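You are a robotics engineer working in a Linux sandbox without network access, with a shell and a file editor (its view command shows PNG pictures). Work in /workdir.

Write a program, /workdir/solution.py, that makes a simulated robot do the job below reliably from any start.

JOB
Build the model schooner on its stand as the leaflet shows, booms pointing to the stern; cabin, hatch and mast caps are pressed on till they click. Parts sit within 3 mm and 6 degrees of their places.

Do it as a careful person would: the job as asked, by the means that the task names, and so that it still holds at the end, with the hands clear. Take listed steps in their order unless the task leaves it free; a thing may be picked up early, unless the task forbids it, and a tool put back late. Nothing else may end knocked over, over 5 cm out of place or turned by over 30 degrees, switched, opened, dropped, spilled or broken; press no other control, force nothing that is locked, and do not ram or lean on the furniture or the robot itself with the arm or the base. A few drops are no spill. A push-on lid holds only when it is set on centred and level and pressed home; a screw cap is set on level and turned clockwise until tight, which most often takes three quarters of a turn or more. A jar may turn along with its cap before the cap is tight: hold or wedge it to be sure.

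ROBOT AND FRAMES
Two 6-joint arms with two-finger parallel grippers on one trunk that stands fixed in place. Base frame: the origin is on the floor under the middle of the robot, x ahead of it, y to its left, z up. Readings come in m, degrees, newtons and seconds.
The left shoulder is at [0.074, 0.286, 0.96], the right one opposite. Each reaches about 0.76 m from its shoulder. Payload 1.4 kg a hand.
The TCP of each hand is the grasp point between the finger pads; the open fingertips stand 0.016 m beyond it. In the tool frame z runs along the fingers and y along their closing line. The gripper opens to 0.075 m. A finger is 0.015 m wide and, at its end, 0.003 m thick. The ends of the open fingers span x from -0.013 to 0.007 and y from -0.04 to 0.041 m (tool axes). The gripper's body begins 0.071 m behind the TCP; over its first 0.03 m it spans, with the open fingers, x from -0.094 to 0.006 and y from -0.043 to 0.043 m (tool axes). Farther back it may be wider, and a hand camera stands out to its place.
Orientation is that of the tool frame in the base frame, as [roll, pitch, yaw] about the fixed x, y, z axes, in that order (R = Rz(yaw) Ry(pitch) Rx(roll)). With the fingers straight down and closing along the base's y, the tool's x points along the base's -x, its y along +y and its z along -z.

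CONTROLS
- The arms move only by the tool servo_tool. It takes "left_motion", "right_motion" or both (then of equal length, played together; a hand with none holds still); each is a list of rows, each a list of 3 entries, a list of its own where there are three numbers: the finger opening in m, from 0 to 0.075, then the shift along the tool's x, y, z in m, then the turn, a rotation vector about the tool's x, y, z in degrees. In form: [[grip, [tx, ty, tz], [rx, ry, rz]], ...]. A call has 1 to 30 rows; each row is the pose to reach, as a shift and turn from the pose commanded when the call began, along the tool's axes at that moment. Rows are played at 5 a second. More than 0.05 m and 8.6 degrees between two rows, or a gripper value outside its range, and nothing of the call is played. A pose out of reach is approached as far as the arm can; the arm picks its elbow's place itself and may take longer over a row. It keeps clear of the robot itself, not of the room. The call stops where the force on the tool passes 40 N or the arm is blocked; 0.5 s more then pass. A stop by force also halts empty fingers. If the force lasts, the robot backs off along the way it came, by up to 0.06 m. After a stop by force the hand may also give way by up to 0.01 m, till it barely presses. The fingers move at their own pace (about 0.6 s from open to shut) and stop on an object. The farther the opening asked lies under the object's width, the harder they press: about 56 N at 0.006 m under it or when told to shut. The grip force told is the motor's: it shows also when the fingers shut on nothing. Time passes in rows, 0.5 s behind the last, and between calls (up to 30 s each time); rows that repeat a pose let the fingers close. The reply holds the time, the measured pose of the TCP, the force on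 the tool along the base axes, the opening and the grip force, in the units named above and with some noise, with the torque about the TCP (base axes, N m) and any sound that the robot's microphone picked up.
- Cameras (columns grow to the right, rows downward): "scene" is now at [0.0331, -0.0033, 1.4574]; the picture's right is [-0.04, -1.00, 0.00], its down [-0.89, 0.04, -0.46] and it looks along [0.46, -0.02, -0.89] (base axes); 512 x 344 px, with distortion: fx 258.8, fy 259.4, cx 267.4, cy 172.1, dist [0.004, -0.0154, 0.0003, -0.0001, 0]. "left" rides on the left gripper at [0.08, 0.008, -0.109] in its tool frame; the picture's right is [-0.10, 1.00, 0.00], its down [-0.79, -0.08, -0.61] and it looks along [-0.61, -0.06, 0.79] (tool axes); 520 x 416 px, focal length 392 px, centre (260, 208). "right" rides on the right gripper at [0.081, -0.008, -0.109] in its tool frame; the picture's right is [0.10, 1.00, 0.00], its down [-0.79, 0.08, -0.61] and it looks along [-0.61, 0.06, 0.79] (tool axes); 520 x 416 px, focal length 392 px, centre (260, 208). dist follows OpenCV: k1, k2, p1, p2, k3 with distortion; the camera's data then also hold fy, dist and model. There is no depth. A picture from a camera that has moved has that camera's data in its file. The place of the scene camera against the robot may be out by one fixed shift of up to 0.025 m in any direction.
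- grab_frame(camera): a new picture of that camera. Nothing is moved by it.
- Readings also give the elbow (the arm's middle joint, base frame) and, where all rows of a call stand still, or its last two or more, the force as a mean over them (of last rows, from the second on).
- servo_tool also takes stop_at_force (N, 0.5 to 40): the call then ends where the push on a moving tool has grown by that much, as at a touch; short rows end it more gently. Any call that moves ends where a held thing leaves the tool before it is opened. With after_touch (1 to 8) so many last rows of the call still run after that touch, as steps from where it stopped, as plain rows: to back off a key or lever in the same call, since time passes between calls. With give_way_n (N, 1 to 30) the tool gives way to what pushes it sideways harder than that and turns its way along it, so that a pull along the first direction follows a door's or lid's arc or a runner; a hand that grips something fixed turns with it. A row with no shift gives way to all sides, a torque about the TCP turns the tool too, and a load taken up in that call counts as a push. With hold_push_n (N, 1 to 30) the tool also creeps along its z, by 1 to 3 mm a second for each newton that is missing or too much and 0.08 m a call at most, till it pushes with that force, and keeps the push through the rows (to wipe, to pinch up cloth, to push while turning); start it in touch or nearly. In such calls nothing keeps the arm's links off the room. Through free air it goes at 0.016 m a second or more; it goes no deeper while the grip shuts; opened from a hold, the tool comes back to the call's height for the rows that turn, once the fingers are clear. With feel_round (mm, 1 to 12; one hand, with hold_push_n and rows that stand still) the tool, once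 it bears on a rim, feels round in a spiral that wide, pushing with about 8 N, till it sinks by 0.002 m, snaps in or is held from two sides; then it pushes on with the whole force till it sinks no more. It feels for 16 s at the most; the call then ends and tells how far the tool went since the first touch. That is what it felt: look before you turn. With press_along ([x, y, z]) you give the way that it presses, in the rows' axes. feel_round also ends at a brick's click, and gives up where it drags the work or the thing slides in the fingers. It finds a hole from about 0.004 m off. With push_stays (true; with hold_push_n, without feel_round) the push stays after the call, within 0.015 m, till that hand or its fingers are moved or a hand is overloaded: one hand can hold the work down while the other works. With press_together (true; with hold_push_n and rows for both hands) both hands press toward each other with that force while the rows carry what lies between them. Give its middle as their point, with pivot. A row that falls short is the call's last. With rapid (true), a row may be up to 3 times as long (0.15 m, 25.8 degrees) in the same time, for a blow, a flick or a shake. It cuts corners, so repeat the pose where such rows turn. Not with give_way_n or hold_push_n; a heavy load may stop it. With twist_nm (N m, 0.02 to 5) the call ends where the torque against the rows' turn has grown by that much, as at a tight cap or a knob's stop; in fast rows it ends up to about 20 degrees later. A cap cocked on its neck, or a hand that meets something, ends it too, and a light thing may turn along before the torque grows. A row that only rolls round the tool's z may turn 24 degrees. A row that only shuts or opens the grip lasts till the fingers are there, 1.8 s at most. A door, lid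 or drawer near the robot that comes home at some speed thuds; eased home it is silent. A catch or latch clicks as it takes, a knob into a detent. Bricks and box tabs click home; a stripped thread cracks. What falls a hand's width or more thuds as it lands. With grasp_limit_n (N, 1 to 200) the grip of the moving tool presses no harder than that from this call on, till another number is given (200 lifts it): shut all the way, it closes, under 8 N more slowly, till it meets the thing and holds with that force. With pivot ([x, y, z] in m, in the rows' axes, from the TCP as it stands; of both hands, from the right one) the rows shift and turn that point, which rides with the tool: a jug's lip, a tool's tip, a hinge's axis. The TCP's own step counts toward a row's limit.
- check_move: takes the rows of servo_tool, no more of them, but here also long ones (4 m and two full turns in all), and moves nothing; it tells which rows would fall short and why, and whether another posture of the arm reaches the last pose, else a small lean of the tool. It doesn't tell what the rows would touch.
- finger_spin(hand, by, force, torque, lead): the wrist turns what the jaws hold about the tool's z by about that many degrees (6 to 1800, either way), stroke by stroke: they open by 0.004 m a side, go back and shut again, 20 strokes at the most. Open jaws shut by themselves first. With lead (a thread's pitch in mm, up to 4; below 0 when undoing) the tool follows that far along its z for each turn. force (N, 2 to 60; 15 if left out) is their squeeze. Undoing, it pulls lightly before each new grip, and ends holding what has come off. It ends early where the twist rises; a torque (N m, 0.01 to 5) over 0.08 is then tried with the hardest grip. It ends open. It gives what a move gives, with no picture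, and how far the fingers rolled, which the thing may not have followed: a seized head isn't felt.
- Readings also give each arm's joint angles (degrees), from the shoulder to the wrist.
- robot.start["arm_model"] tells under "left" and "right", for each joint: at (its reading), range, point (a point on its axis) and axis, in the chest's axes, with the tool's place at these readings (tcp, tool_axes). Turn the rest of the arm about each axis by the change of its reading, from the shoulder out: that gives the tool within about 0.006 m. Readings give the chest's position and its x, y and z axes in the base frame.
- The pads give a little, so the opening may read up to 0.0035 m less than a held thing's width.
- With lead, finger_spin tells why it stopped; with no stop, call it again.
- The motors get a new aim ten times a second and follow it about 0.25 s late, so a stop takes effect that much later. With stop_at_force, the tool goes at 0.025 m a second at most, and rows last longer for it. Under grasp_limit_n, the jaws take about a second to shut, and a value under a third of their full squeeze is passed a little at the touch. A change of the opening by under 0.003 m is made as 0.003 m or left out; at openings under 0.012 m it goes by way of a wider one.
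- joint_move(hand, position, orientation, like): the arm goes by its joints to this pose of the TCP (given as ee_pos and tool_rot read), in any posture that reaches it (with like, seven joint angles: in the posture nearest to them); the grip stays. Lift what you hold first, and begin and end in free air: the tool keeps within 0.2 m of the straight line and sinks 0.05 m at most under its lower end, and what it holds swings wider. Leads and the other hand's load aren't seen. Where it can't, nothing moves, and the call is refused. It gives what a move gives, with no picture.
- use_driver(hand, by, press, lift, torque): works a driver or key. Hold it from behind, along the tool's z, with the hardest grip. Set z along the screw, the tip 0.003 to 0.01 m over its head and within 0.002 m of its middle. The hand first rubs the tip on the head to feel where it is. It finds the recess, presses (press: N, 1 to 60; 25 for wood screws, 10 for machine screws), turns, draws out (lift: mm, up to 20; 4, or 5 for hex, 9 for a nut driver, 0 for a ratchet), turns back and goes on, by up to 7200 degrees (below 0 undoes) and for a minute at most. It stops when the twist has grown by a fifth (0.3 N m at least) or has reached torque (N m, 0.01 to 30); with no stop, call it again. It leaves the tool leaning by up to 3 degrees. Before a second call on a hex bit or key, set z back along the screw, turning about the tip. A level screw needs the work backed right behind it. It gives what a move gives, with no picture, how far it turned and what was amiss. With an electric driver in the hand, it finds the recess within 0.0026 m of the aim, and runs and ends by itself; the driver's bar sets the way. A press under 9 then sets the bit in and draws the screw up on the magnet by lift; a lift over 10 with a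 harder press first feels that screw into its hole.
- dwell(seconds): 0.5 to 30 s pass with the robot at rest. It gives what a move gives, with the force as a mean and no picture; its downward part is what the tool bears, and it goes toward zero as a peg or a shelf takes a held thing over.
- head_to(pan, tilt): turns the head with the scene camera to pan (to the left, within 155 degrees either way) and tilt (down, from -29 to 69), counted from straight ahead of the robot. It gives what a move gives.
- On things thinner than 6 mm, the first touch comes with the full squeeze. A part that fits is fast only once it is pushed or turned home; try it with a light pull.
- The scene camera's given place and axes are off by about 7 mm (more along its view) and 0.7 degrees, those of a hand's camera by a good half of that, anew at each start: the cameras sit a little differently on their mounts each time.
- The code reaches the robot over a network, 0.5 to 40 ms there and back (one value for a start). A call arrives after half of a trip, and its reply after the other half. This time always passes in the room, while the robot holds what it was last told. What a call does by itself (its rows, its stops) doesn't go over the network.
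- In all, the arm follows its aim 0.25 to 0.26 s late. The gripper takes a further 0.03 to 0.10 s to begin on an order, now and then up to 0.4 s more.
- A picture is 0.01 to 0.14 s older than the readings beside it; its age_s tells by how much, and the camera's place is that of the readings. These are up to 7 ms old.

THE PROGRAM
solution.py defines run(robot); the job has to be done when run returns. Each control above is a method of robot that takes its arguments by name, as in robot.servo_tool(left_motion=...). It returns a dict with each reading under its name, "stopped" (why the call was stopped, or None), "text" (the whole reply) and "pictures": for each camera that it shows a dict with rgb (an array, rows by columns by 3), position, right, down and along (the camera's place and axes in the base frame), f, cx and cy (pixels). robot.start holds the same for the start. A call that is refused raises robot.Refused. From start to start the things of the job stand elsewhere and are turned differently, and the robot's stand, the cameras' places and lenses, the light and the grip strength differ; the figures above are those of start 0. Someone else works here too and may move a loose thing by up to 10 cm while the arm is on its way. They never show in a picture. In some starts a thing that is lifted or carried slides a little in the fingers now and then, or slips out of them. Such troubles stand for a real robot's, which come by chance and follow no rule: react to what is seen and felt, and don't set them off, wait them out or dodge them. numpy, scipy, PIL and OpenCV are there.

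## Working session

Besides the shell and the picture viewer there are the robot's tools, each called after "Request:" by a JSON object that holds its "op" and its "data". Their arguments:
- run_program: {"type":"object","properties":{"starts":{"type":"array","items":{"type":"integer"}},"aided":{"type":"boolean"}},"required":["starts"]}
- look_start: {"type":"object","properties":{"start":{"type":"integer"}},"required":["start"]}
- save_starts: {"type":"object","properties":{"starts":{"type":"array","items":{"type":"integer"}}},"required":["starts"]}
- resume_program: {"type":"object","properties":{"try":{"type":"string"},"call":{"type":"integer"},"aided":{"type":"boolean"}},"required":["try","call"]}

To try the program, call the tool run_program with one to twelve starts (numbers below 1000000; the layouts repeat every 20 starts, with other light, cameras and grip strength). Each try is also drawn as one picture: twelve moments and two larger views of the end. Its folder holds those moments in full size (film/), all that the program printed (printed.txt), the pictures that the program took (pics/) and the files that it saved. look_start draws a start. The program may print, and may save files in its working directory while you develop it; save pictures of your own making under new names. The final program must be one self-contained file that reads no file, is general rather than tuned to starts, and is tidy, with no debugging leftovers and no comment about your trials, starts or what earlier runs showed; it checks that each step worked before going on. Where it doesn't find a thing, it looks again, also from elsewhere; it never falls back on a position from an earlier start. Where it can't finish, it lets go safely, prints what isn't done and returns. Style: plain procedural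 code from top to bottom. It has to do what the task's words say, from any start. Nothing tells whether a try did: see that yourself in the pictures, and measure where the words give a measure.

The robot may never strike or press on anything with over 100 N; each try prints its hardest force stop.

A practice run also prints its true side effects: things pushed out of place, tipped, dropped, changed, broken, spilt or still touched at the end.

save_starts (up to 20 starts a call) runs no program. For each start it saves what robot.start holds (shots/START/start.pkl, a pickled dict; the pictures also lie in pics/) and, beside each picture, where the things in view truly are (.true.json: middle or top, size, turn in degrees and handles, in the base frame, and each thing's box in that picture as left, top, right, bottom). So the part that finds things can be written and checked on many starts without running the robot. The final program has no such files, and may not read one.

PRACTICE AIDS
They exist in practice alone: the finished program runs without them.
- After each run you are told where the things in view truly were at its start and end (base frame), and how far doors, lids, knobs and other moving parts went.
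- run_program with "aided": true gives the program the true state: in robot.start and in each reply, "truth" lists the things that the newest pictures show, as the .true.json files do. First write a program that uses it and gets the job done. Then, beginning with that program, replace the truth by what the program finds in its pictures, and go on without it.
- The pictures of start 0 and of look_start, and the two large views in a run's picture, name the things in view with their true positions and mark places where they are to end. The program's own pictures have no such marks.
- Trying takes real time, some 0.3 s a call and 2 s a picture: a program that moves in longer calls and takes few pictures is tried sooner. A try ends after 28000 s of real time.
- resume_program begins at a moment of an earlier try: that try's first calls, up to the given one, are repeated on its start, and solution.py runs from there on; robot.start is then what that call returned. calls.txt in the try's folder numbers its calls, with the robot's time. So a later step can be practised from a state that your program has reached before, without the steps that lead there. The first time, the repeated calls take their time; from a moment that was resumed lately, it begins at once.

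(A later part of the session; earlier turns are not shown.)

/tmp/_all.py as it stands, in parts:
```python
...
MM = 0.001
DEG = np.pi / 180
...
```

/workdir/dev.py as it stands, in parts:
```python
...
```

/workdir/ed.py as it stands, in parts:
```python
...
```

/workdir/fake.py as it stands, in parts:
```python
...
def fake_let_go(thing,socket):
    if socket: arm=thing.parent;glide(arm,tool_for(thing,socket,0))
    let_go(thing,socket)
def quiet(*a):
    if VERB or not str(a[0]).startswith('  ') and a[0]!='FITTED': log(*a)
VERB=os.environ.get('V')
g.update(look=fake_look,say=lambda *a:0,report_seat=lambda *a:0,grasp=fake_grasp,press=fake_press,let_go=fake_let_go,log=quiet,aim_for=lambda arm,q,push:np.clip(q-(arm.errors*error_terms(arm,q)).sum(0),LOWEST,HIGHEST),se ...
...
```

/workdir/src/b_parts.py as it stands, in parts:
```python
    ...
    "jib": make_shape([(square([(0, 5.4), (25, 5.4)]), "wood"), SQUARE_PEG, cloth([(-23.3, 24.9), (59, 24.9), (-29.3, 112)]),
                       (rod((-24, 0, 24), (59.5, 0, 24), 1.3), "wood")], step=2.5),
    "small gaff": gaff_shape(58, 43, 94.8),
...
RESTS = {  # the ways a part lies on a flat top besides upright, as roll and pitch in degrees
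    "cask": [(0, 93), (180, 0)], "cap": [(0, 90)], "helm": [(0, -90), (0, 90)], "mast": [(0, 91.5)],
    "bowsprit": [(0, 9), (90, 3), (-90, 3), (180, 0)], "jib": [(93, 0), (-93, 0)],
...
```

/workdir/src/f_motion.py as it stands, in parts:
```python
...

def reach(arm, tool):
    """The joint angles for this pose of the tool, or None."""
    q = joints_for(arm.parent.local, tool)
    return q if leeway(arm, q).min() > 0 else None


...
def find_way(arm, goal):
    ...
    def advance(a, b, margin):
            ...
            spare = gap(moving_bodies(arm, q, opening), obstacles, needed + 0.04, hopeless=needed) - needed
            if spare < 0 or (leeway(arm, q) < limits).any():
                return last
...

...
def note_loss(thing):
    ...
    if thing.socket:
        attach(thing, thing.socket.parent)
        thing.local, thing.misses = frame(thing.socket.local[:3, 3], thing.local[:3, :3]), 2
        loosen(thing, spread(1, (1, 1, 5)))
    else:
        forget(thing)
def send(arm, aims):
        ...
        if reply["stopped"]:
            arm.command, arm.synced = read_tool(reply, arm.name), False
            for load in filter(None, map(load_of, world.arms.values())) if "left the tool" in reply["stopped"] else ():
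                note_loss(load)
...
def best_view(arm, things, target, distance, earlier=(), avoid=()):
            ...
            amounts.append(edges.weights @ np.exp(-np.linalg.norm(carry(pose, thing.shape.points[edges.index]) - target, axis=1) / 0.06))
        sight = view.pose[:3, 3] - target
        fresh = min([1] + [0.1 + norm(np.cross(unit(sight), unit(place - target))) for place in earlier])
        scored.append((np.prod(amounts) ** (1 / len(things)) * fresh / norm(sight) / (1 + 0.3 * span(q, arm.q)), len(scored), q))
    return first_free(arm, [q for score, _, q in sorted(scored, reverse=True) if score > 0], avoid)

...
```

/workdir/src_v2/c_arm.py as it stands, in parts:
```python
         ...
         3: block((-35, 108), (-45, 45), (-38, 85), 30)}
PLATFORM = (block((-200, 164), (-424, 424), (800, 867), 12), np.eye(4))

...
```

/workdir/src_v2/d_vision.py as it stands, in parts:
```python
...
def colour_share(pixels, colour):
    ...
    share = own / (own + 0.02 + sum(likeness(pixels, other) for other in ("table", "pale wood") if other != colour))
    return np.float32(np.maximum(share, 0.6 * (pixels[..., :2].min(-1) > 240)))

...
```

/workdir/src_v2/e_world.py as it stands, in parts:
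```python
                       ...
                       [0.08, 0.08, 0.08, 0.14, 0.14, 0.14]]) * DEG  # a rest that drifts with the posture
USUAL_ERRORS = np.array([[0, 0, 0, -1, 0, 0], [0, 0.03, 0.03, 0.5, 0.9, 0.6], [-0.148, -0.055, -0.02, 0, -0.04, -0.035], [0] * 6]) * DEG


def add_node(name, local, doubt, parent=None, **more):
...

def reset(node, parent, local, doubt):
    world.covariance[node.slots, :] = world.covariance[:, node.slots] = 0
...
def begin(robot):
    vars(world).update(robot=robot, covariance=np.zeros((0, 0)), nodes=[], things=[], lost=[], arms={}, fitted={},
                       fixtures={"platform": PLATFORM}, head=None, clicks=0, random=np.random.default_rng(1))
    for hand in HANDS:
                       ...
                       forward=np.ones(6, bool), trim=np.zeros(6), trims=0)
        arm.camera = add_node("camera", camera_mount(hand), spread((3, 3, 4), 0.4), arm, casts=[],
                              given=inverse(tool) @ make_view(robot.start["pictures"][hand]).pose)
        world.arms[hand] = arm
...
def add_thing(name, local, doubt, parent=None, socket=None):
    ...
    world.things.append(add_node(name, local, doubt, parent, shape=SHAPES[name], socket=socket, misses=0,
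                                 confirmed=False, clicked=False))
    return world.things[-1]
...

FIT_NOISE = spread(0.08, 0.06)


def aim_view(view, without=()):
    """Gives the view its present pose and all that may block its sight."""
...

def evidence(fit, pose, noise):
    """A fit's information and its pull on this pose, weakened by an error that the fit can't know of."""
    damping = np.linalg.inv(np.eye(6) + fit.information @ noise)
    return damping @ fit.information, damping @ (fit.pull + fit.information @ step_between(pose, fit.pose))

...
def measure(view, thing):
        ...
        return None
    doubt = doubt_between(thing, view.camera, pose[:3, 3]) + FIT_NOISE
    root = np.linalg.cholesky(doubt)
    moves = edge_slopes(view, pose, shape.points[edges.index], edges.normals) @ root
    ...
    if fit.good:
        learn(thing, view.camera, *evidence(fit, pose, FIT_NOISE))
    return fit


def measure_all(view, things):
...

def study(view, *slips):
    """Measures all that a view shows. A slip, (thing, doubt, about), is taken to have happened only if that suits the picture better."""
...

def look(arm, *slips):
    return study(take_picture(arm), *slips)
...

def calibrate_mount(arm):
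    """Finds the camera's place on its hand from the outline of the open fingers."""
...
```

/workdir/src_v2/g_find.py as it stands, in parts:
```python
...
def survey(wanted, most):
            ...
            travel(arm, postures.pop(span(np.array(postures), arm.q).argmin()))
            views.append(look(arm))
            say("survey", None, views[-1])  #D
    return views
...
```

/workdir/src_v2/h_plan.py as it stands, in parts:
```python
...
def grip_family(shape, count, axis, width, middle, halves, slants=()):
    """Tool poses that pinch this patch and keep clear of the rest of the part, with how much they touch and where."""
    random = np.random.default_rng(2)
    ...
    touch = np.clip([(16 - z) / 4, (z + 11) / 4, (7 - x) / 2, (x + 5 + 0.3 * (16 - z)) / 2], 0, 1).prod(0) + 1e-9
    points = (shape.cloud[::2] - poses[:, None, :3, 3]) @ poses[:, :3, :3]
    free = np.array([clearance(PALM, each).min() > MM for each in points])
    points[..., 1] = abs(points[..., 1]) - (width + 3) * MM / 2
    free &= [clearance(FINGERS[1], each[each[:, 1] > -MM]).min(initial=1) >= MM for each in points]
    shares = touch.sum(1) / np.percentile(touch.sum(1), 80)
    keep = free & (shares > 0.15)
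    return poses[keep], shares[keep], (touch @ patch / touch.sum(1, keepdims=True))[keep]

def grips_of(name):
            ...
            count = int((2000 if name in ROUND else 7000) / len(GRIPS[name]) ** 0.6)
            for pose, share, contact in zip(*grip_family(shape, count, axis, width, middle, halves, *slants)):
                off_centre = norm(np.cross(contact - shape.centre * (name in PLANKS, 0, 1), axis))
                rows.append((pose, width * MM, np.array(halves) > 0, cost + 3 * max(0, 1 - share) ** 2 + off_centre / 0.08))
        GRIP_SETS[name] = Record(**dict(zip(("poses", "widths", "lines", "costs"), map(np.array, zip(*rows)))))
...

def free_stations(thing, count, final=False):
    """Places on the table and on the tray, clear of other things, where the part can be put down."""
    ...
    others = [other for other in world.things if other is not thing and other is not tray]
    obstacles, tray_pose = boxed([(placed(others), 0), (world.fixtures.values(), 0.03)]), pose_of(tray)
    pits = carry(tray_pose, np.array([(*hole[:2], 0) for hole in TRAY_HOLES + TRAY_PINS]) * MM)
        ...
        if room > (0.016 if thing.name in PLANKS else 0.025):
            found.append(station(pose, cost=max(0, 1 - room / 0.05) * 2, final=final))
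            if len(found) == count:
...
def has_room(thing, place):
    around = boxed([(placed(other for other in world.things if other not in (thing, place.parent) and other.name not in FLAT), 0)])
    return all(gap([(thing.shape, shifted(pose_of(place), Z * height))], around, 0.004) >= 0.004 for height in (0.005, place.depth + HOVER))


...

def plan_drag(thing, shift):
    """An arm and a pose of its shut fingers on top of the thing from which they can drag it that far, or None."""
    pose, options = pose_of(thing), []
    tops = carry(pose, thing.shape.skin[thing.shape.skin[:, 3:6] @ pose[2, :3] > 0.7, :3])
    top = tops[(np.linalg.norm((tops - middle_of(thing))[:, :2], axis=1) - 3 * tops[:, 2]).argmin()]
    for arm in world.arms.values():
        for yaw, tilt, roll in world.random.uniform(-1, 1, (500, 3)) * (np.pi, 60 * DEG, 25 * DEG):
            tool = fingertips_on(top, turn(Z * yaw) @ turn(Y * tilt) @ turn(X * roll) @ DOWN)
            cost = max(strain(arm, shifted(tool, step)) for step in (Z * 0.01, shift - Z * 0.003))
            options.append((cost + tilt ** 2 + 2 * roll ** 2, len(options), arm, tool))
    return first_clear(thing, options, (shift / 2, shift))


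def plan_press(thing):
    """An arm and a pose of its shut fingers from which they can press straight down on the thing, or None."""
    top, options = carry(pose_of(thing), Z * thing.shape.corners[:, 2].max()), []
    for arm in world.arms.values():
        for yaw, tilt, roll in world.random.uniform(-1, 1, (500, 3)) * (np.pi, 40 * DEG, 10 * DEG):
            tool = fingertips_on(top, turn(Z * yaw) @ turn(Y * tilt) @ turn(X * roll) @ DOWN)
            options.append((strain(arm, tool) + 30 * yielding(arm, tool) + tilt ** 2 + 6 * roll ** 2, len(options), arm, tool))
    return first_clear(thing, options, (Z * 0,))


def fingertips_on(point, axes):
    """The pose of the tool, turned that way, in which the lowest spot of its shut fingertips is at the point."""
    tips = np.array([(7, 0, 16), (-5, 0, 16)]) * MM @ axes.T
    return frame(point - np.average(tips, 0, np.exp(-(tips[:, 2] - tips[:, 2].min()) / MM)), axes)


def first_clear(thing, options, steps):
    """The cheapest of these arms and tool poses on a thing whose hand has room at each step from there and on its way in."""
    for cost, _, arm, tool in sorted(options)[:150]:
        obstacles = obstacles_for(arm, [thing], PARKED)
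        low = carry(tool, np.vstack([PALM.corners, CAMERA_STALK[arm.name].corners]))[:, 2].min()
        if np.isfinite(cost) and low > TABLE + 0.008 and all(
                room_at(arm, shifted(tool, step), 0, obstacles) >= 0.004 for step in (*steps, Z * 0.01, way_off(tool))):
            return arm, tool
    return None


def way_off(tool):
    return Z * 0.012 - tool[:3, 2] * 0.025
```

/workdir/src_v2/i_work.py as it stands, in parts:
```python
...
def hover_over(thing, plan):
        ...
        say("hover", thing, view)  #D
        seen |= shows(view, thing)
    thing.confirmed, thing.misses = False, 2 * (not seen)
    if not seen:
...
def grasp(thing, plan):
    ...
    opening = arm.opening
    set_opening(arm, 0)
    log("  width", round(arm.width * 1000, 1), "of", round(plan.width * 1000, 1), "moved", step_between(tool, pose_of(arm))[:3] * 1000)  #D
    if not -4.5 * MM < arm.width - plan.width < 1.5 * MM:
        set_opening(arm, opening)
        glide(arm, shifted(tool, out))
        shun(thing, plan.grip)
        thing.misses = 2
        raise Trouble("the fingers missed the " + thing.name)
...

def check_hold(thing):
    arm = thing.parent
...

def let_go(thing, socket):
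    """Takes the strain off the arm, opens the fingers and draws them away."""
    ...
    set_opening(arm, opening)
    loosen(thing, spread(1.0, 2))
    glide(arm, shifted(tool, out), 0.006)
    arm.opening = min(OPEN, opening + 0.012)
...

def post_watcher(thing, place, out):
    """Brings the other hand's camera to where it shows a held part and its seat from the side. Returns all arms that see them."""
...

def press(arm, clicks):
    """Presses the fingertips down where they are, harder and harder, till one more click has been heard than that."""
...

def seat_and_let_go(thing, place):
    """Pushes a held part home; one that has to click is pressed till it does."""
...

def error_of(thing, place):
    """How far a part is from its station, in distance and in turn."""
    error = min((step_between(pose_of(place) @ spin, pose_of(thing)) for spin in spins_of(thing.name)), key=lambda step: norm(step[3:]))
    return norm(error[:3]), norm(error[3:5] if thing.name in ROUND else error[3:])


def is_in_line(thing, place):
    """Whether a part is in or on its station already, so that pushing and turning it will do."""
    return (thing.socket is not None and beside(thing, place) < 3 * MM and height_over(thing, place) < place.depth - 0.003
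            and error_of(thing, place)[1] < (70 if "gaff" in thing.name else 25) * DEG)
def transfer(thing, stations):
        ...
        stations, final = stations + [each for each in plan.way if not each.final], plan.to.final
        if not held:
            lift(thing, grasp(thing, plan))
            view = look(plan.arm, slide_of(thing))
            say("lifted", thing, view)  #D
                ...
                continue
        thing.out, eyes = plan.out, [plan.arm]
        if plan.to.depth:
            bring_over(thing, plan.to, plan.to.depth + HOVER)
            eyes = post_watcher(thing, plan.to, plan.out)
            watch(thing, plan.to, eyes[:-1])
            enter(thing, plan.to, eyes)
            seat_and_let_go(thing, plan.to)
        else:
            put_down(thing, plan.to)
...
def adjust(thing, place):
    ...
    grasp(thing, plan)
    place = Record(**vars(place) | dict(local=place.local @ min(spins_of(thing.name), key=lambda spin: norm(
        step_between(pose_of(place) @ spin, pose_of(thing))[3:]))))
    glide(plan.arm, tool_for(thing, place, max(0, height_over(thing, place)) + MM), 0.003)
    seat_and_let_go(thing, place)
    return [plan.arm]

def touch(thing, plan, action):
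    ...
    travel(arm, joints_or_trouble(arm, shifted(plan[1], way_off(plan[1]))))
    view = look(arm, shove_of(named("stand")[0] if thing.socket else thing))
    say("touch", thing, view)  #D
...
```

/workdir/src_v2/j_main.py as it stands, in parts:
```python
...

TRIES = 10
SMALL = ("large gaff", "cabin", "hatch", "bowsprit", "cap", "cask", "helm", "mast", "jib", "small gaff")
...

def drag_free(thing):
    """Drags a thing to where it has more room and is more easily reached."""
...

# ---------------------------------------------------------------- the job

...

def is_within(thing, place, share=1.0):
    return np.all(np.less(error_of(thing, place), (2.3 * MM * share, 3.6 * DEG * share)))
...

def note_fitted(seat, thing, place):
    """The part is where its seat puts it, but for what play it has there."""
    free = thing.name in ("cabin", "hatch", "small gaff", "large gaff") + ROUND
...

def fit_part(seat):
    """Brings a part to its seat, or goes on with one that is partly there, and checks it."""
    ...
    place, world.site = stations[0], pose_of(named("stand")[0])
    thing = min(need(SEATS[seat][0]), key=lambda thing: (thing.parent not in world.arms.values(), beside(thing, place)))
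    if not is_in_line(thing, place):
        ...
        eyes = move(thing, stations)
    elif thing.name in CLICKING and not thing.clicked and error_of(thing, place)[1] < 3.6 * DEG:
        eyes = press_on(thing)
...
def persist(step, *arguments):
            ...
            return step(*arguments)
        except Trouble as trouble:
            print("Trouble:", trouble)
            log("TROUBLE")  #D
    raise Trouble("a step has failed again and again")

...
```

```bash
cd /workdir && export OMP_NUM_THREADS=1 OPENBLAS_NUM_THREADS=1; cat > t62.py <<'E'
import dev;dev.load(globals());from dev import *
np.set_printoptions(precision=0)
def selfgap(q):
    P=link_poses(np.eye(4),q);t=P[6]
    hand=gripper(t,.075)+[(CAMERA_STALK['left'],t),(MOTOR,t)]
    return gap(hand,boxed([([(LINKS[1],P[1])],0)]),.1,floor=-9,hopeless=-1)*1e3,gap(hand,boxed([([(COL,P[0])],0)]),.1,floor=-9,hopeless=-1)*1e3
COL=block((-55,55),(-55,55),(-95,60))
for d in sorted(glob.glob('runs/015_*')):
    L=pickle.load(open(d+'/log.pkl','rb'));prev=False;near=[]
    for e in L[1:]:
        if e['call']!='servo_tool':continue
        h=[k for k in e['kw']][0].split('_')[0];sh='out of reach' in e['reply']['text']
        Q=[joints_for(SHOULDERS[h],e['command'][h]@frame(r[1],turn(np.radians(r[2])))) for r in e['kw'][h+'_motion']]
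        Q=[q for q in Q if q[2]+q[3]>1.3] if not sh else Q
        if not Q:continue
        G=np.array([selfgap(q) for q in Q]);k=G.min(1).argmin()
        if sh: print(d[-3:],round(e['reply']['clock']),h[0],'SHORT',G.min(0),Q[k]/DEG)
        elif G.min()<15: near.append(G.min(0).round().tolist())
    print(d[-3:],'ok',sorted(near,key=min)[:4])
E
python t62.py
```

```text
140 ok [[3.0, 24.0], [8.0, 18.0], [25.0, 14.0]]
141 ok []
142 ok []
143 ok []
147 653 l SHORT [100. 100.] [-23.  10.  34.  19. -17. -53.]
147 1390 r SHORT [33. 27.] [ 23.  19.  45.  47.  10. -40.]
147 1452 r SHORT [ -4. -13.] [  45.  -35.   53.   74.   -7. -105.]
147 1621 r SHORT [ 2. -3.] [21.  3. 58. 34.  8. 10.]
147 1628 r SHORT [8. 7.] [20.  9. 54. 37.  9.  8.]
147 ok [[-4.0, -13.0], [4.0, -3.0], [7.0, 34.0], [13.0, 7.0]]
148 1535 r SHORT [-31.   2.] [-21. -37.  49.  76.  13.  -9.]
148 ok [[-31.0, 2.0], [-7.0, 2.0], [6.0, 10.0], [18.0, 12.0]]
149 ok [[6.0, 16.0], [11.0, 13.0]]
152 ok [[24.0, 14.0]]
154 ok [[14.0, 11.0]]
156 ok []
157 ok []
159 ok [[35.0, 14.0]]
```

```bash
cd /workdir && cat > e1.py <<'E'
from ed import sub
sub('b','(rod((-24, 0, 24), (59.5, 0, 24), 1.3), "wood")','(rod((-24, 0, 23.2), (59.5, 0, 23.2), 1.2), "wood")')
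sub('b','"helm": [(0, -90), (0, 90)]','"helm": [(0, -90), (0, 90), (90, 16), (-90, 16)]')
sub('c','''PLATFORM = (block((-200, 164),''','''COLUMN = block((-55, 55), (-55, 55), (-95, 60), 30)
PLATFORM = (block((-200, 168),''')
sub('d','''    return np.float32(np.maximum(share, 0.6 * (pixels[..., :2].min(-1) > 240)))''','''    return np.float32(np.maximum(share, (0.5 + 0.1 * (pixels[..., 1] > 240)) * (pixels[..., 0] > 241)))''')
# --- filter
sub('e','''        arm.camera = add_node("camera", camera_mount(hand), spread((3, 3, 4), 0.4), arm, casts=[],
''','''        axes = both(camera_mount(hand)[:3, :3])
        arm.camera = add_node("camera", camera_mount(hand), axes @ MOUNT_DOUBT @ axes.T, arm, casts=[],
''')
sub('e','''[-0.148, -0.055, -0.02, 0, -0.04, -0.035], [0] * 6]) * DEG
''','''[-0.148, -0.055, -0.02, 0, -0.04, -0.035], [0] * 6]) * DEG
MOUNT_DOUBT = spread((3.5, 3.5, 7.5), 0.4)
''')
sub('e','''def reset(node, parent''','''def shake(arm):
    """Allows for an arm being less well known than it seemed."""
    world.covariance[arm.slots[:6], arm.slots[:6]] += (0.25 * ARM_ERRORS[0]) ** 2


def reset(node, parent''')
sub('e','''fixtures={"platform": PLATFORM}, head=None,''','''fixtures={"platform": PLATFORM}, reserved=[], head=None,''')
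sub('e','''                                 confirmed=False, clicked=False))''','''                                 failures=0, confirmed=False, clicked=False))''')
sub('e','''FIT_NOISE = spread(0.08, 0.06)


def aim_view''','''def aim_view''')
sub('e','''def evidence(fit, pose, noise):
    """A fit's information and its pull on this pose, weakened by an error that the fit can't know of."""
    damping = np.linalg.inv(np.eye(6) + fit.information @ noise)
''','''def fit_noise(view, shape, pose):
    """The error that a fit can't know of; most of it is in the distance from the camera."""
    middle, noise = carry(pose, shape.centre), spread(0.08, 0.2)
    noise[:3, :3] += 0.006 ** 2 * np.outer(middle - view.pose[:3, 3], middle - view.pose[:3, 3])
    return lever(pose[:3, 3] - middle) @ noise @ lever(pose[:3, 3] - middle).T


def evidence(fit, pose, noise, trust=1.0):
    """A fit's information and its pull on this pose, weakened by that noise."""
    damping = trust * np.linalg.inv(np.eye(6) + trust * fit.information @ noise)
''')
sub('e','''    doubt = doubt_between(thing, view.camera, pose[:3, 3]) + FIT_NOISE
''','''    noise = fit_noise(view, shape, pose)
    doubt = doubt_between(thing, view.camera, pose[:3, 3]) + noise
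''')
sub('e','''*evidence(fit, pose, FIT_NOISE))
    return fit

''','''*evidence(fit, pose, noise, 0.3))
    return fit

''')
s=open('src/e_world.py').read()
a=s.index('def study(');b=s.index('def look(arm')
s=s[:a]+'''def measure_or_allow(view, things, allow, gain):
    """Measures these things, and again with a mishap allowed for if they don't suit the view well.

    Returns the fits, and whether the mishap is taken to have happened: for that it has to suit the view better by the gain."""
    before = snapshot()
    fits, after = measure_all(view, things), snapshot()
    if fits and mean_score(fits) < 1.2 - 3 * gain:
        restore(before)
        allow()
        wider = measure_all(view, things)
        amount = sum(fit.count for fit in wider.values() if fit.good)
        if amount and mean_score(wider) > mean_score(fits) + gain + 1.5 / amount:
            log("  slipped", "ARM" if gain > 0.1 else things[0].name, round(mean_score(fits), 2), round(mean_score(wider), 2), step_between(dict((n, l) for n, l, _ in after[1])[things[0]], things[0].local) * (1000, 1000, 1000, 57, 57, 57))  #D
            return wider, True
        restore(after)
    return fits, False


def study(view, *slips):
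    """Measures all that a view shows. The camera's arm may be off, and each slip, (thing, doubt, about), may have happened."""
    groups = [[thing for thing in world.things if rides_on(thing, slip[0]) and not any(rides_on(thing, later[0]) for later in slips[k + 1:])]
              for k, slip in enumerate(slips)]
    steady = [thing for thing in world.things if thing.name != "leaflet" and not any(thing in group for group in groups)]
    view.fits, _ = measure_or_allow(view, steady, lambda: shake(view.camera.parent), 0.22)
    for slip, group in zip(slips, groups):
        before = pose_of(slip[0])
        fits, slipped = measure_or_allow(view, group, lambda: loosen(*slip), 0.05)
        view.fits |= fits
        if slipped and slip[0].name == "stand" and norm(step_between(before, pose_of(slip[0]))[:3]) > 2 * MM:
            shake(view.camera.parent)
    for thing, fit in view.fits.items():
        thing.misses = 0 if fit.good else thing.misses + (fit.count > 20 and fit.score < 0.4)
    return aim_view(view)


'''+s[b:]
a=s.index('def calibrate_mount(')
s=s[:a]+'''def lacks(view, thing):
    return thing in view.fits and view.fits[thing].count > 20 and view.fits[thing].score < 0.3


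def calibrate_mount(arm):
    """Finds the camera's place on its hand from the outline of the open fingers. Returns the view."""
    view, tool, fits = take_picture(arm), pose_of(arm), []
    view.blockers, into = [(PALM, tool)], lever(tool[:3, 3] - view.pose[:3, 3]) @ both(view.pose[:3, :3])
    for distance in np.arange(-20, 21, 4) * MM:
        start = shifted(tool, view.pose[:3, 2] * distance)
        shift = peak_of(shift_scores(view, visible_edges(OPEN_FINGERS, start, view), 48)) - 48
        start = shifted(start, view.pose[:3, :2] @ shift * 0.13 / view.focal)
        fits.append(fit_shape(OPEN_FINGERS, tool, view, into @ MOUNT_DOUBT @ into.T, (10, 6, 3, 2, 2), start))
    fit = max(fits, key=lambda fit: fit.support)
    log("  mount", arm.name, round(fit.support, 2), step_between(tool, fit.pose)[:3] * 1000)  #D
    if fit.support > 0.56:
        learn(arm, arm.camera, *evidence(fit, tool, spread(0.25, 0.2)))
    return aim_view(view)


'''
open('src/e_world.py','w').write(s)
# --- motion
sub('f','''def reach(arm, tool):
    """The joint angles for this pose of the tool, or None."""
    q = joints_for(arm.parent.local, tool)
    return q if leeway(arm, q).min() > 0 else None
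''','''def is_cramped(arm, q, margin):
    """Whether the hand comes that near to its own upper arm or to the column under it."""
    if q[2] + q[3] < 70 * DEG:
        return False
    bodies, column = arm_bodies(arm, q, OPEN), (COLUMN, arm.parent.local @ frame(axes=turn(Z * q[0])))
    return gap(bodies[:3] + bodies[-1:], boxed([([bodies[4], column], 0)]), margin, floor=0) < margin


def reach(arm, tool):
    """The joint angles for this pose of the tool, or None."""
    q = joints_for(arm.parent.local, tool)
    return q if leeway(arm, q).min() > 0 and not is_cramped(arm, q, 0.016) else None
''')
sub('f','''            if spare < 0 or (leeway(arm, q) < limits).any():''','''            if spare < 0 or (leeway(arm, q) < limits).any() or (span(q, start) > 0.03 and is_cramped(arm, q, 0.012)):''')
sub('f','''            arm.command, arm.synced = read_tool(reply, arm.name), False
''','''            for each in world.arms.values():
                each.command, each.synced = read_tool(reply, each.name), False
''')
sub('f','''        sight = view.pose[:3, 3] - target
        fresh = min([1] + [0.1 + norm(np.cross(unit(sight), unit(place - target))) for place in earlier])
''','''        sight = view.pose[:3, 3] - target
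        fresh = min([1] + [0.1 + norm(np.cross(unit(sight), unit(place - target))) for place in earlier])
        fresh *= 1 + (len(things) > 1 and in_sight(view_from(arm, q), target[None])[0])
''')
sub('j','''                views.append(look(arm))
                say("lock"''','''                views.append(study(calibrate_mount(arm)))
                say("lock"''')
E
python e1.py; grep -h -B3 -A12 "left the tool" runs/015_*/printed.txt | grep "Trouble\|legs" | cut -c1-150 | head -20; grep -h "^Trouble" runs/015_*/printed.txt | cut -c1-70 | sort | uniq -c | sort -rn | head -40
```

```text
     49 Trouble: there is no place to put the jib down
     29 Trouble: the cabin hasn't clicked
     24 Trouble: there is no way to move the white plank
     14 Trouble: the fingertips can't get at the hatch
     11 Trouble: the cabin doesn't sit as it should
      8 Trouble: the fingers missed the helm
      7 Trouble: the hatch hasn't clicked
      7 Trouble: the hatch doesn't sit as it should
      6 Trouble: there is no way to move the bowsprit
      6 Trouble: the keel doesn't sit as it should
      5 Trouble: the right arm didn't get where it was sent
      4 Trouble: there is no way to move the helm
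      4 Trouble: the right arm was stopped: stopped in row 4 (right hand): the
      4 Trouble: the red plank doesn't sit as it should
      3 Trouble: the white plank doesn't sit as it should
      3 Trouble: the stand isn't where it was
      3 Trouble: the helm can't be found
      2 Trouble: there is no way to move the hatch
      2 Trouble: the white plank isn't where it was
      2 Trouble: the left arm didn't get where it was sent
      2 Trouble: the keel doesn't go in
      2 Trouble: the helm doesn't go in
      2 Trouble: the fingers missed the deck
      1 Trouble: there is no way to move the deck
      1 Trouble: there is no way to move the cask
      1 Trouble: the yellow plank doesn't go in
      1 Trouble: the red plank doesn't go in
      1 Trouble: the left arm was stopped: stopped in row 4 (left hand): the a
      1 Trouble: the jib doesn't go in
      1 Trouble: the helm doesn't sit as it should
      1 Trouble: the fingers missed the red plank
      1 Trouble: the fingers missed the hatch
      1 Trouble: the fingers missed the cask
      1 Trouble: the blue plank isn't where it was
      1 Trouble: the blue plank doesn't sit as it should
      1 Trouble: the blue plank doesn't go in
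      1 Trouble: out of the left arm's reach
      1 Trouble: no room for the fingers at the white plank
      1 Trouble: no room for the fingers at the red plank
```

```bash
cd /workdir && cat > e2.py <<'E'
from ed import sub
sub('e','mean_score(fits) + gain + 1.5 / amount:','mean_score(fits) + gain + 600 * gain ** 2 / amount:')
# --- planner
sub('h','''    """Tool poses that pinch this patch and keep clear of the rest of the part, with how much they touch and where."""''','''    """Tool poses that pinch this patch and keep clear of the rest of the part, with a cost for doing either barely, and where they touch."""''')
sub('h','''    points = (shape.cloud[::2] - poses''','''    points = (np.vstack([shape.cloud[::2], shape.corners[::3]]) - poses''')
sub('h','''    free &= [clearance(FINGERS[1], each[each[:, 1] > -MM]).min(initial=1) >= MM for each in points]
''','''    rooms = np.array([clearance(FINGERS[1], each[each[:, 1] > -MM] * (1, 0, 1) + Y * 2 * MM).min(initial=0.004) for each in points])
''')
sub('h','''    keep = free & (shares > 0.15)
    return poses[keep], shares[keep], (touch''','''    keep, costs = free & (rooms > 1.5 * MM) & (shares > 0.15), 3 * np.maximum(0, 1 - shares) ** 2 + 5 * (1 - rooms / 0.004) ** 2
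    return poses[keep], costs[keep], (touch''')
sub('h','for pose, share, contact in zip(','for pose, more, contact in zip(')
sub('h','cost + 3 * max(0, 1 - share) ** 2 + off_centre','cost + more + off_centre')
sub('h','''boxed([(placed(others), 0), (world.fixtures.values(), 0.03)]), pose_of(tray)''','''boxed([(placed(others) + world.reserved, 0), (world.fixtures.values(), 0.03)]), pose_of(tray)''')
sub('h','''            found.append(station(pose, cost=max(0, 1 - room / 0.05) * 2, final=final))''','''            found.append(station(pose, cost=max(0, 1 - room / 0.05) * 2))''')
sub('h','def free_stations(thing, count, final=False):','def free_stations(thing, count):')
sub('h','''    around = boxed([(placed(other for other in world.things if other not in (thing, place.parent) and other.name not in FLAT), 0)])
    return all(gap([(thing.shape, shifted(pose_of(place), Z * height))], around, 0.004) >= 0.004 for height in (0.005, place.depth + HOVER))
''','''    others = [other for other in world.things if other not in (thing, place.parent) and other.name not in FLAT]
    bodies = [(thing.shape, shifted(pose_of(place), Z * height)) for height in (0.005, place.depth + HOVER)]
    return gap(bodies, boxed([(placed(others) + world.reserved + [PLATFORM], 0)]), 0.004) >= 0.004


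def spare_stations(thing, count):
    """Final stations where a thing can wait; the more it is tipped over there, the more they cost."""
    places = free_stations(thing, count) + [place for place in tray_stations(thing.name) if has_room(thing, place)]
    return [station(place.local, place.parent, place.depth, place.cost + 2 * (1 - place.local[2, 2]), True)
            for place in places if norm(pose_of(place)[:3, 3] - pose_of(thing)[:3, 3]) > 0.012]
''')
sub('h','''def plan_drag(thing, shift):
    """An arm and a pose of its shut fingers on top of the thing from which they can drag it that far, or None."""''','''def easiest_grip(thing, pose, others):
    """The least bother of gripping a thing in this pose, those of the others that have to go for it, and the room that the arm needs."""
    grips, spins, options = grips_of(thing.name), spins_of(thing.name), [(np.inf, [], [])]
    picks, depth = world.random.integers(len(grips.poses), size=4000), thing.socket.depth if thing.socket else 0
    tools, widths = pose @ world.random.choice(spins, len(picks)) @ grips.poses[picks], grips.widths[picks]
    for arm in world.arms.values():
        fixed = obstacles_for(arm, [thing, *others], PARKED)
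        costs = rough_costs(arm, tools, widths, depth, fixed, MM) + grips.costs[picks] / 2
        for k in np.argsort(costs + 3 * world.random.random(len(picks)))[:min(40, np.isfinite(costs).sum())]:
            found = examine(arm, thing.shape, pose, tools[k], widths[k], depth, fixed)
            if found:
                postures = [joints_for(arm.parent.local, shifted(tools[k], step)) for step in (0, found.out, Z * (depth + HOVER))]
                bodies = [body for q in postures for body in arm_bodies(arm, q, widths[k] + SLACK)]
                gone = in_the_path(bodies, others)
                options.append((costs[k] + bother_of(gone), gone, bodies))
    return min(options, key=lambda option: option[0])


def in_the_path(bodies, things):
    return [thing for thing in things if gap(bodies, boxed([(placed([thing]), 0)]), 0.006, floor=0) < 0.006]


def bother_of(things):
    return sum(5 if thing.name == "mast" else 3 if thing.socket else 2 for thing in things)


def plan_drag(thing, shift, without):
    """An arm and a pose of its shut fingers on top of the thing from which they can drag it that far, or None."""''')
sub('h','''        for yaw, tilt, roll in world.random.uniform(-1, 1, (500, 3)) * (np.pi, 60 * DEG, 25 * DEG):
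            tool = fingertips_on(top, turn(Z * yaw) @ turn(Y * tilt) @ turn(X * roll) @ DOWN)
            cost = max(strain(arm, shifted(tool, step)) for step in (Z * 0.01, shift - Z * 0.003))
            options.append((cost + tilt ** 2 + 2 * roll ** 2, len(options), arm, tool))
    return first_clear(thing, options, (shift / 2, shift))
''','''        costs = np.maximum(strain(arm, frame(Z * 0.01) @ tools), strain(arm, frame(shift - Z * 0.003) @ tools)) + slants
        options += zip(costs, itertools.repeat(arm), tools)
    return first_clear(options, (shift / 2, shift), [thing, *without])
''')
sub('h','''- 3 * tops[:, 2]).argmin()]
''','''- 3 * tops[:, 2]).argmin()]
    tools, slants = fingertips_on(top, 65, 25)
''')
s=open('src/h_plan.py').read()
a=s.index('def plan_press(');b=s.index('def way_off(')
s=s[:a]+'''def plan_press(thing):
    """An arm and a pose of its shut fingers from which they can press straight down on the thing, or None."""
    tools, slants = fingertips_on(carry(pose_of(thing), Z * thing.shape.corners[:, 2].max()), 60, 10)
    options = [option for arm in world.arms.values()
               for option in zip(strain(arm, tools) + 30 * yielding(arm, tools) + slants, itertools.repeat(arm), tools)]
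    return first_clear(options, [Z * 0.003], [thing])


def fingertips_on(point, tilt, roll):
    """Many poses of the tool, slanted by up to these angles, whose shut fingertips rest on the point; and a cost for their slants."""
    angles = world.random.uniform(-1, 1, (1500, 3)) * (roll * DEG, tilt * DEG, np.pi)
    tools = np.tile(np.eye(4), (len(angles), 1, 1))
    tools[:, :3, :3] = Rotation.from_euler("xyz", angles).as_matrix() @ DOWN
    tips = tools[:, :3, :3] @ np.array([(7, 0, 16), (-5, 0, 16)]).T * MM
    lowness = np.exp(-tips[:, 2:] / MM)
    tools[:, :3, 3] = point - (tips * lowness).sum(2) / lowness.sum(2)
    return tools, angles ** 2 @ (4, 1, 0)


def first_clear(options, steps, without):
    """The cheapest of these arms and tool poses whose hand has room at each step from there and on its way in."""
    obstacles = {arm: obstacles_for(arm, without, PARKED) for arm in world.arms.values()}
    for cost, arm, tool in sorted(options, key=lambda option: option[0])[:150]:
        low = carry(tool, np.vstack([PALM.corners, CAMERA_STALK[arm.name].corners]))[:, 2].min()
        if np.isfinite(cost) and low > TABLE + 0.008 and all(
                room_at(arm, shifted(tool, step), 0, obstacles[arm]) >= 0.004 for step in (*steps, Z * 0.01, way_off(tool))):
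            return arm, tool
    return None


'''+s[b:]
open('src/h_plan.py','w').write(s)
# --- work
sub('i','        seen |= shows(view, thing)\n','        seen = shows(view, thing) or (seen and not lacks(view, thing))\n')
sub('i','''    if not -4.5 * MM < arm.width - plan.width < 1.5 * MM:
        set_opening(arm, opening)
        glide(arm, shifted(tool, out))
        shun(thing, plan.grip)
''','''    if abs(arm.width + 1.5 * MM - plan.width) > 3 * MM + 0.15 * plan.width * (thing.name in PLANKS):
        set_opening(arm, opening)
        glide(arm, shifted(tool, out))
''')
sub('i','''    loosen(thing, spread(1.0, 2))
    glide''','''    if socket:
        settle(thing, socket)
    else:
        loosen(thing, spread(1.0, 2))
    glide''')
sub('i','''def let_go(thing, socket):''','''def settle(thing, place):
    """The part is taken to be down in its socket, with no more than the play that it has there."""
    yaw = heading((inverse(pose_of(place)) @ pose_of(thing))[:3, 0]) * (thing.name not in PLANKS)
    lean = 1.2 if thing.name in ("mast", "jib") else 0.2 if thing.name in PLANKS else 0.7
    reset(thing, place.parent, place.local @ frame(axes=turn(Z * yaw)), spread(0.25, (lean, lean, 0.25 if thing.name in PLANKS else 2)))
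    thing.socket = place


def let_go(thing, socket):''')
sub('f','''        attach(thing, thing.socket.parent)
        thing.local, thing.misses = frame(thing.socket.local[:3, 3], thing.local[:3, :3]), 2
        loosen(thing, spread(1, (1, 1, 5)))
''','''        settle(thing, thing.socket)
        thing.misses = 2
''')
s=open('src/i_work.py').read()
a=s.index('def post_watcher(');b=s.index('def press(arm')
s=s[:a]+'''def slips_of(place):
    """How a station may have moved: with the stand, or as the mast that it is on leans over."""
    return [shove_of(stand) for stand in named("stand")] + [(place.parent, spread(0.05, (2, 2, 0.05)))] * is_on_a_mast(place)


def is_on_a_mast(place):
    return place.parent in named("mast")


def watch(thing, place, eyes):
    """Sees where a held part and its seat are; either may have moved."""
    views = [look(eye, *slips_of(place), slide_of(thing)) for eye in eyes]
    for view in views: say(view.camera.parent.name, thing, view, place.parent)  #D
    log("  seen", offsets_from(thing, place).ravel() * 1000 - [0, 0, place.depth * 1000] * len(entry_points(thing)))  #D
    check_hold(thing)
    if named("stand")[0].misses >= 3:
        raise Trouble("the stand isn't where it was")


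def sight_in(thing, place, earlier):
    """Sees afresh, with the other hand from two new sides, how a held part stands over its station. Returns the arms that see them."""
    arm, eyes = thing.parent, []
    tools = tool_for(thing, place, 0), shifted(tool_for(thing, place, 0), thing.out), tool_for(thing, place, place.depth + HOVER)
    avoid = [body for tool in tools for body in arm_bodies(arm, joints_for(arm.parent.local, tool))]
    target = carry(pose_of(thing), entry_points(thing).mean(0) - Z * 0.002)
    loosen(thing, spread(0.7, 0.7))
    loosen(place.parent, spread(0.02, (0.7, 0.7, 0.02)) if is_on_a_mast(place) else spread((0.1, 0.1, 0.01), (0.01, 0.01, 0.1)))
    for _ in range(2):
        watcher = go_to_see([thing, place.parent], target, 0.2, earlier[-1:], avoid, [other_arm(arm)])
        if watcher:
            eyes = [watcher]
            watch(thing, place, eyes)
            earlier.append(pose_of(watcher.camera)[:3, 3])
    return eyes + [arm]


def line_up(thing, place, eyes):
    """Holds a part just over its station, as well in line as the arm can."""
    arm = thing.parent
    for _ in range(3):
        for _ in range(2):
            run_in(arm, tool_for(thing, place, place.depth + 0.006), Z * 0.009)
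            log("  run in", round(beside(thing, place) * 1000, 1), round((height_over(thing, place) - place.depth) * 1000, 1))  #D
            if beside(thing, place) < 0.6 * MM:
                break
        before = tool_for(thing, place, place.depth)
        if eyes:
            watch(thing, place, eyes)
        if norm(step_between(before, tool_for(thing, place, place.depth))[:3]) < 0.8 * MM and beside(thing, place) < 1.0 * MM:
            break


def note_entry(thing, place):
    """A part that has gone in is on its station's line."""
    pose, axes = pose_of(thing), pose_of(place)[:3, :2].T
    rows = np.array([(*axis, *np.cross(pose[:3, :3] @ point, axis), -off) for point, offsets in zip(entry_points(thing), offsets_from(thing, place))
                     for axis, off in zip(axes, offsets)]) / ((2 if is_on_a_mast(place) else 0.5) * MM)
    loosen(thing, spread((0.7, 0.7, 0.1), 0.3))
    learn(thing, place.parent, rows[:, :6].T @ rows[:, :6], rows[:, :6].T @ rows[:, 6])


def enter(thing, place):
    """Pecks at the hole or pin with a held part, where it is seen and round that place, till it goes in. Returns the arms that see it."""
    earlier, eyes, clicks = [pose_of(thing.parent.camera)[:3, 3]], [], world.clicks
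    for attempt in range(12):
        radius, angle = 0.6 * MM * attempt ** 0.5 * (attempt % 4 > 0), 2.4 * attempt
        trial = Record(**vars(place))
        trial.local = place.local @ frame(turn(Z * angle) @ X * radius, turn(Z * radius * world.random.normal() * 6 * (thing.name in PLANKS)))
        if attempt % 4 == 0 or is_on_a_mast(place):
            run_in(thing.parent, tool_for(thing, place, place.depth + 0.008), Z * 0.009)
            eyes = sight_in(thing, place, earlier)
        line_up(thing, trial, eyes if attempt % 4 == 0 else [])
        thing.socket = place
        for force in (0, 2.5):
            slide(thing, trial, place.depth - 0.009, 0.0015, force)
            log("  peck", attempt, force, offsets_from(thing, place).ravel() * 1000 - [0, 0, place.depth * 1000] * len(entry_points(thing)))  #D
            if height_over(thing, place) < place.depth - 0.005:
                break
        watch(thing, place, eyes)
        if world.clicks > clicks or (height_over(thing, place) < place.depth - 0.0045 and beside(thing, place) < 0.005):
            note_entry(thing, place)
            return eyes
        lift(thing)
    raise Trouble("the %s doesn't go in" % thing.name)


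def push_home(thing, place):
    """Slides a held part that has entered down to its seat, with more force where it sticks."""
    stuck = 0
    while stuck < 3:
        height = height_over(thing, place)
        slide(thing, place, max(height - 0.025, -2 * MM), 0.004 if height > 0.03 else 0.002, 1.0 + 3 * stuck)
        log("  down", stuck, offsets_from(thing, place).ravel() * 1000)  #D
        if height_over(thing, place) < (0.3 + stuck) * MM:
            break
        stuck = stuck + 1 if height_over(thing, place) > height - 0.004 else 0
    if height_over(thing, place) > 0.014:
        raise Trouble("the %s sticks on its way down" % thing.name)


'''+s[b:]
a=s.index('def seat_and_let_go(');b=s.index('def error_of(')
s=s[:a]+'''def seat_and_let_go(thing, place, clicks):
    """Pushes a held part home; one that has to click is pressed till more clicks than that have been heard."""
    try:
        push_home(thing, place)
        if thing.name in CLICKING and world.clicks == clicks and height_over(thing, place) < 0.006:
            press(thing.parent, clicks)
    finally:
        thing.clicked |= world.clicks > clicks
    let_go(thing, place)


'''+s[b:]
open('src/i_work.py','w').write(s)
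sub('i','''    """How far a part is from its station, in distance and in turn."""
    error = min((step_between(pose_of(place) @ spin, pose_of(thing)) for spin in spins_of(thing.name)), key=lambda step: norm(step[3:]))
    return norm(error[:3]), norm(error[3:5] if thing.name in ROUND else error[3:])
''','''    """How far a part is from its station: the distance of its middle, and its turn."""
    middle = frame(thing.shape.centre)
    error = step_between(pose_of(as_turned(thing, place)) @ middle, pose_of(thing) @ middle)
    return norm(error[:3]), norm(error[3:5] if thing.name in ROUND else error[3:])


def as_turned(thing, place):
    """Of the station's turns that are all the same to a part, the one nearest to how the part is turned."""
    spin = min(spins_of(thing.name), key=lambda spin: norm(step_between(pose_of(place) @ spin, pose_of(thing))[3:]))
    return Record(**vars(place) | dict(local=place.local @ spin))
''')
sub('i','''beside(thing, place) < 3 * MM and height_over''','''beside(thing, place) < 0.005 and height_over''')
sub('i','''        if not held:
            lift(thing, grasp(thing, plan))
            view''','''        if not held:
            pick_up(thing, plan)
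            view''')
sub('i','''def check_hold(thing):''','''def pick_up(thing, plan):
    try:
        lift(thing, grasp(thing, plan))
    except Trouble:
        shun(thing, plan.grip)
        thing.failures += 1
        raise
    thing.failures, thing.clicked = 0, False


def check_hold(thing):''')
sub('i','''        thing.out, eyes = plan.out, [plan.arm]
''','''        thing.out, eyes, clicks = plan.out, [plan.arm], world.clicks
''')
sub('i','''            eyes = post_watcher(thing, plan.to, plan.out)
            watch(thing, plan.to, eyes[:-1])
            enter(thing, plan.to, eyes)
            seat_and_let_go(thing, plan.to)
''','''            eyes = enter(thing, plan.to)
            seat_and_let_go(thing, plan.to, clicks)
''')
sub('i','''    place = Record(**vars(place) | dict(local=place.local @ min(spins_of(thing.name), key=lambda spin: norm(
        step_between(pose_of(place) @ spin, pose_of(thing))[3:]))))
    glide(plan.arm, tool_for(thing, place, max(0, height_over(thing, place)) + MM), 0.003)
    seat_and_let_go(thing, place)
''','''    place = as_turned(thing, place)
    glide(plan.arm, tool_for(thing, place, max(0, height_over(thing, place)) + MM), 0.003)
    seat_and_let_go(thing, place, world.clicks)
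''')
sub('i','''    view = look(arm, shove_of(named("stand")[0] if thing.socket else thing))''','''    view = look(arm, *(slips_of(thing.socket) if thing.socket else [shove_of(thing)]))''')
sub('i','''    set_opening(arm, 0)
    for _ in range(2):
        run_in''','''    if lacks(view, thing) and not thing.socket:
        thing.misses = 2
        raise Trouble("the %s isn't where it was" % thing.name)
    set_opening(arm, 0)
    for _ in range(2):
        run_in''')
# --- main
s=open('src/j_main.py').read()
a=s.index('def drag_free(');b=s.index('# ---------------------------------------------------------------- the job')
s=s[:a]+'''def drag_shifts(thing, others):
    """The shifts by which a thing could be dragged if these others were gone, the most promising first."""
    pose, options = shifted(pose_of(thing), Z * 0.003), []
    around = boxed([(placed(other for other in world.things if other is not thing and other not in others), 0)])
    on_table = carry(pose, thing.shape.corners)[:, 2].min() < TABLE + 0.008
    for angle, length in itertools.product(np.arange(12) * np.pi / 6, (0.03, 0.06, 0.1, 0.14, 0.19)[:5 if on_table else 1]):
        shift = turn(Z * angle) @ X * length
        rooms = [gap([(thing.shape, shifted(pose, shift * share))], around, 0.03, floor=0) for share in np.linspace(0, 1, 6)]
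        place = middle_of(thing) + shift
        if min(rooms[1:]) > min(rooms[0], 0.005) - 0.5 * MM and (world.table @ (*place[:2], 1)).max() < -0.01:
            far = min(norm((place - arm.parent.local[:3, 3])[:2]) for arm in world.arms.values())
            options.append((max(0, abs(far - 0.35) - 0.12) + 0.5 * length - 1.5 * rooms[-1], len(options), shift))
    return [shift for _, _, shift in sorted(options)] if not thing.socket and "gaff" not in thing.name else []


def make_room(thing, patience):
    """Takes the first step of the easiest way to a grip on a thing: a neighbour is put away, or the thing is dragged or put elsewhere."""
    pose, others = pose_of(thing), [other for other in neighbours_of(thing, 0.25) if not lies_on(thing, other)]
    least, gone, room = easiest_grip(thing, pose, others)
    least, pull = least + 3 * thing.failures * (not gone), None
    for shift in drag_shifts(thing, others)[:12]:
        path = [(thing.shape, shifted(pose, shift * share + Z * 0.003)) for share in (0.25, 0.5, 0.75, 1)]
        swept = in_the_path(path, others)
        cost = (1.5 if thing.name in PLANKS else 7) + 10 * norm(shift) + bother_of(swept)
        if cost < least and plan_drag(thing, shift, swept):
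            more, blockers, bodies = easiest_grip(thing, shifted(pose, shift), others)
            cost += more - bother_of(set(swept) & set(blockers))
            if cost < least:
                least, gone, room, pull = cost, swept, path + bodies, shift
    log("  room", thing.name, round(least, 1), [other.name for other in gone], None if pull is None else pull * 1000)  #D
    world.reserved = world.reserved + room if patience < 1 else room
    if gone:
        put_away(min(gone, key=lambda other: middle_of(other)[0]), patience)
    elif pull is not None:
        drag(thing, pull, plan_drag(thing, pull, []))
    elif np.isfinite(least):
        put_away(thing, 0)


def set_aside(thing):
    """Puts a held thing down anywhere; if the fingers are in the way, from a little above."""
    for height in (0, 0.005, 0.012, 0.025):
        world.reserved = [] if height else world.reserved
        places = [station(shifted(each.local, Z * height), cost=each.cost, final=True) for each in spare_stations(thing, 80) if not each.depth]
        plan = plan_route(thing, [station(pose_of(thing))] + places, 1)
        if plan:
            thing.out = plan.out
            return put_down(thing, plan.to)
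        sockets = [place for place in spare_stations(thing, 1) if place.depth]
        if sockets and not height and plan_route(thing, [station(pose_of(thing))] + sockets, 1):
            return transfer(thing, sockets)
    raise Trouble("there is no place to put the %s down" % thing.name)


def put_away(thing, patience):
    if thing.parent in world.arms.values():
        return set_aside(thing)
    move(thing, spare_stations(thing, 40), patience)


def move(thing, stations, patience=2):
    """Transfers a thing; what lies on it goes first, and room is made if there is no way or the grips keep failing."""
    for load in filter(None, map(load_of, world.arms.values())):
        if load is not thing:
            set_aside(load)
    for other in neighbours_of(thing, 0.004) if patience else ():
        if lies_on(other, thing):
            log("  burden", other.name)  #D
            put_away(other, patience - 1)
    try:
        if patience and thing.failures % 3 == 2:
            thing.failures += 1
            raise NoRoute("the %s is hard to get at" % thing.name)
        return transfer(thing, stations)
    except NoRoute:
        if thing.parent in world.arms.values():
            set_aside(thing)
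        elif patience:
            make_room(thing, patience - 1)
        raise


'''+s[b:]
a=s.index('def is_within(');b=s.index('def fit_part(')
s=s[:a]+'''def is_within(thing, place):
    return np.all(np.less(error_of(thing, place), (2.3 * MM, 4.6 * DEG)))


def is_seated(thing, place, eyes):
    """Looks from two sides whether a part sits as it should; in its socket it can only be raised or turned."""
    earlier = []
    play = spread((0.2, 0.2, 6), (1, 1, 0.3) if thing.name in PLANKS else (1.5, 1.5, 10))
    for eye in [*eyes, None, None]:
        if len(earlier) < 2:
            eye = eye or go_to_see([thing], middle_of(thing), 0.2 + thing.shape.radius, earlier)
        if len(earlier) < 2 and eye:
            view = look(eye, *slips_of(place), (thing, play))
            say("check", thing, view, place.parent)  #D
            earlier += [view.pose[:3, 3]] * shows(view, thing)
    thing.misses = 0 if earlier else 2
    report_seat(thing, place)  #D
    if height_over(thing, place) < -MM:
        settle(thing, place)
    return earlier and is_within(thing, place)


def is_there_already(seat):
    """Whether a part that has been lost is on its seat."""
    place = seat_stations(seat)[0]
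    thing = add_thing(SEATS[seat][0], place.local, spread(0.3, 1), place.parent, place)
    if not is_seated(thing, place, []) or not confirm(thing):
        world.things.remove(thing)


'''+s[b:]
open('src/j_main.py','w').write(s)
sub('j','''def is_there_already(seat):
    """Whether a part that has been lost is on its seat."""''','''def look_on_the_seat(seat):
    """Looks whether a part that has been lost has fallen into its seat."""''')
sub('j','''    thing = min(need(SEATS''','''    if all(thing in world.fitted.values() for thing in named(SEATS[seat][0])):
        look_on_the_seat(seat)
    thing = min(need(SEATS''')
sub('j','error_of(thing, place)[1] < 3.6 * DEG:','error_of(thing, place)[1] < 4.6 * DEG:')
sub('j','''    note_fitted(seat, thing, place)
''','''    settle(thing, place)
    world.fitted[seat], world.reserved = thing, []
''')
sub('j','''        except Trouble as trouble:
            print("Trouble:", trouble)
            log("TROUBLE")  #D
''','''        except Exception as trouble:
            print("Trouble:", trouble)
            log("TROUBLE", "" if isinstance(trouble, Trouble) else "CRASH " + _tb.format_exc()[-700:])  #D
''')
sub('j','TRIES = 10','TRIES = 16')
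E
python e2.py
```

```text
(no output)
```

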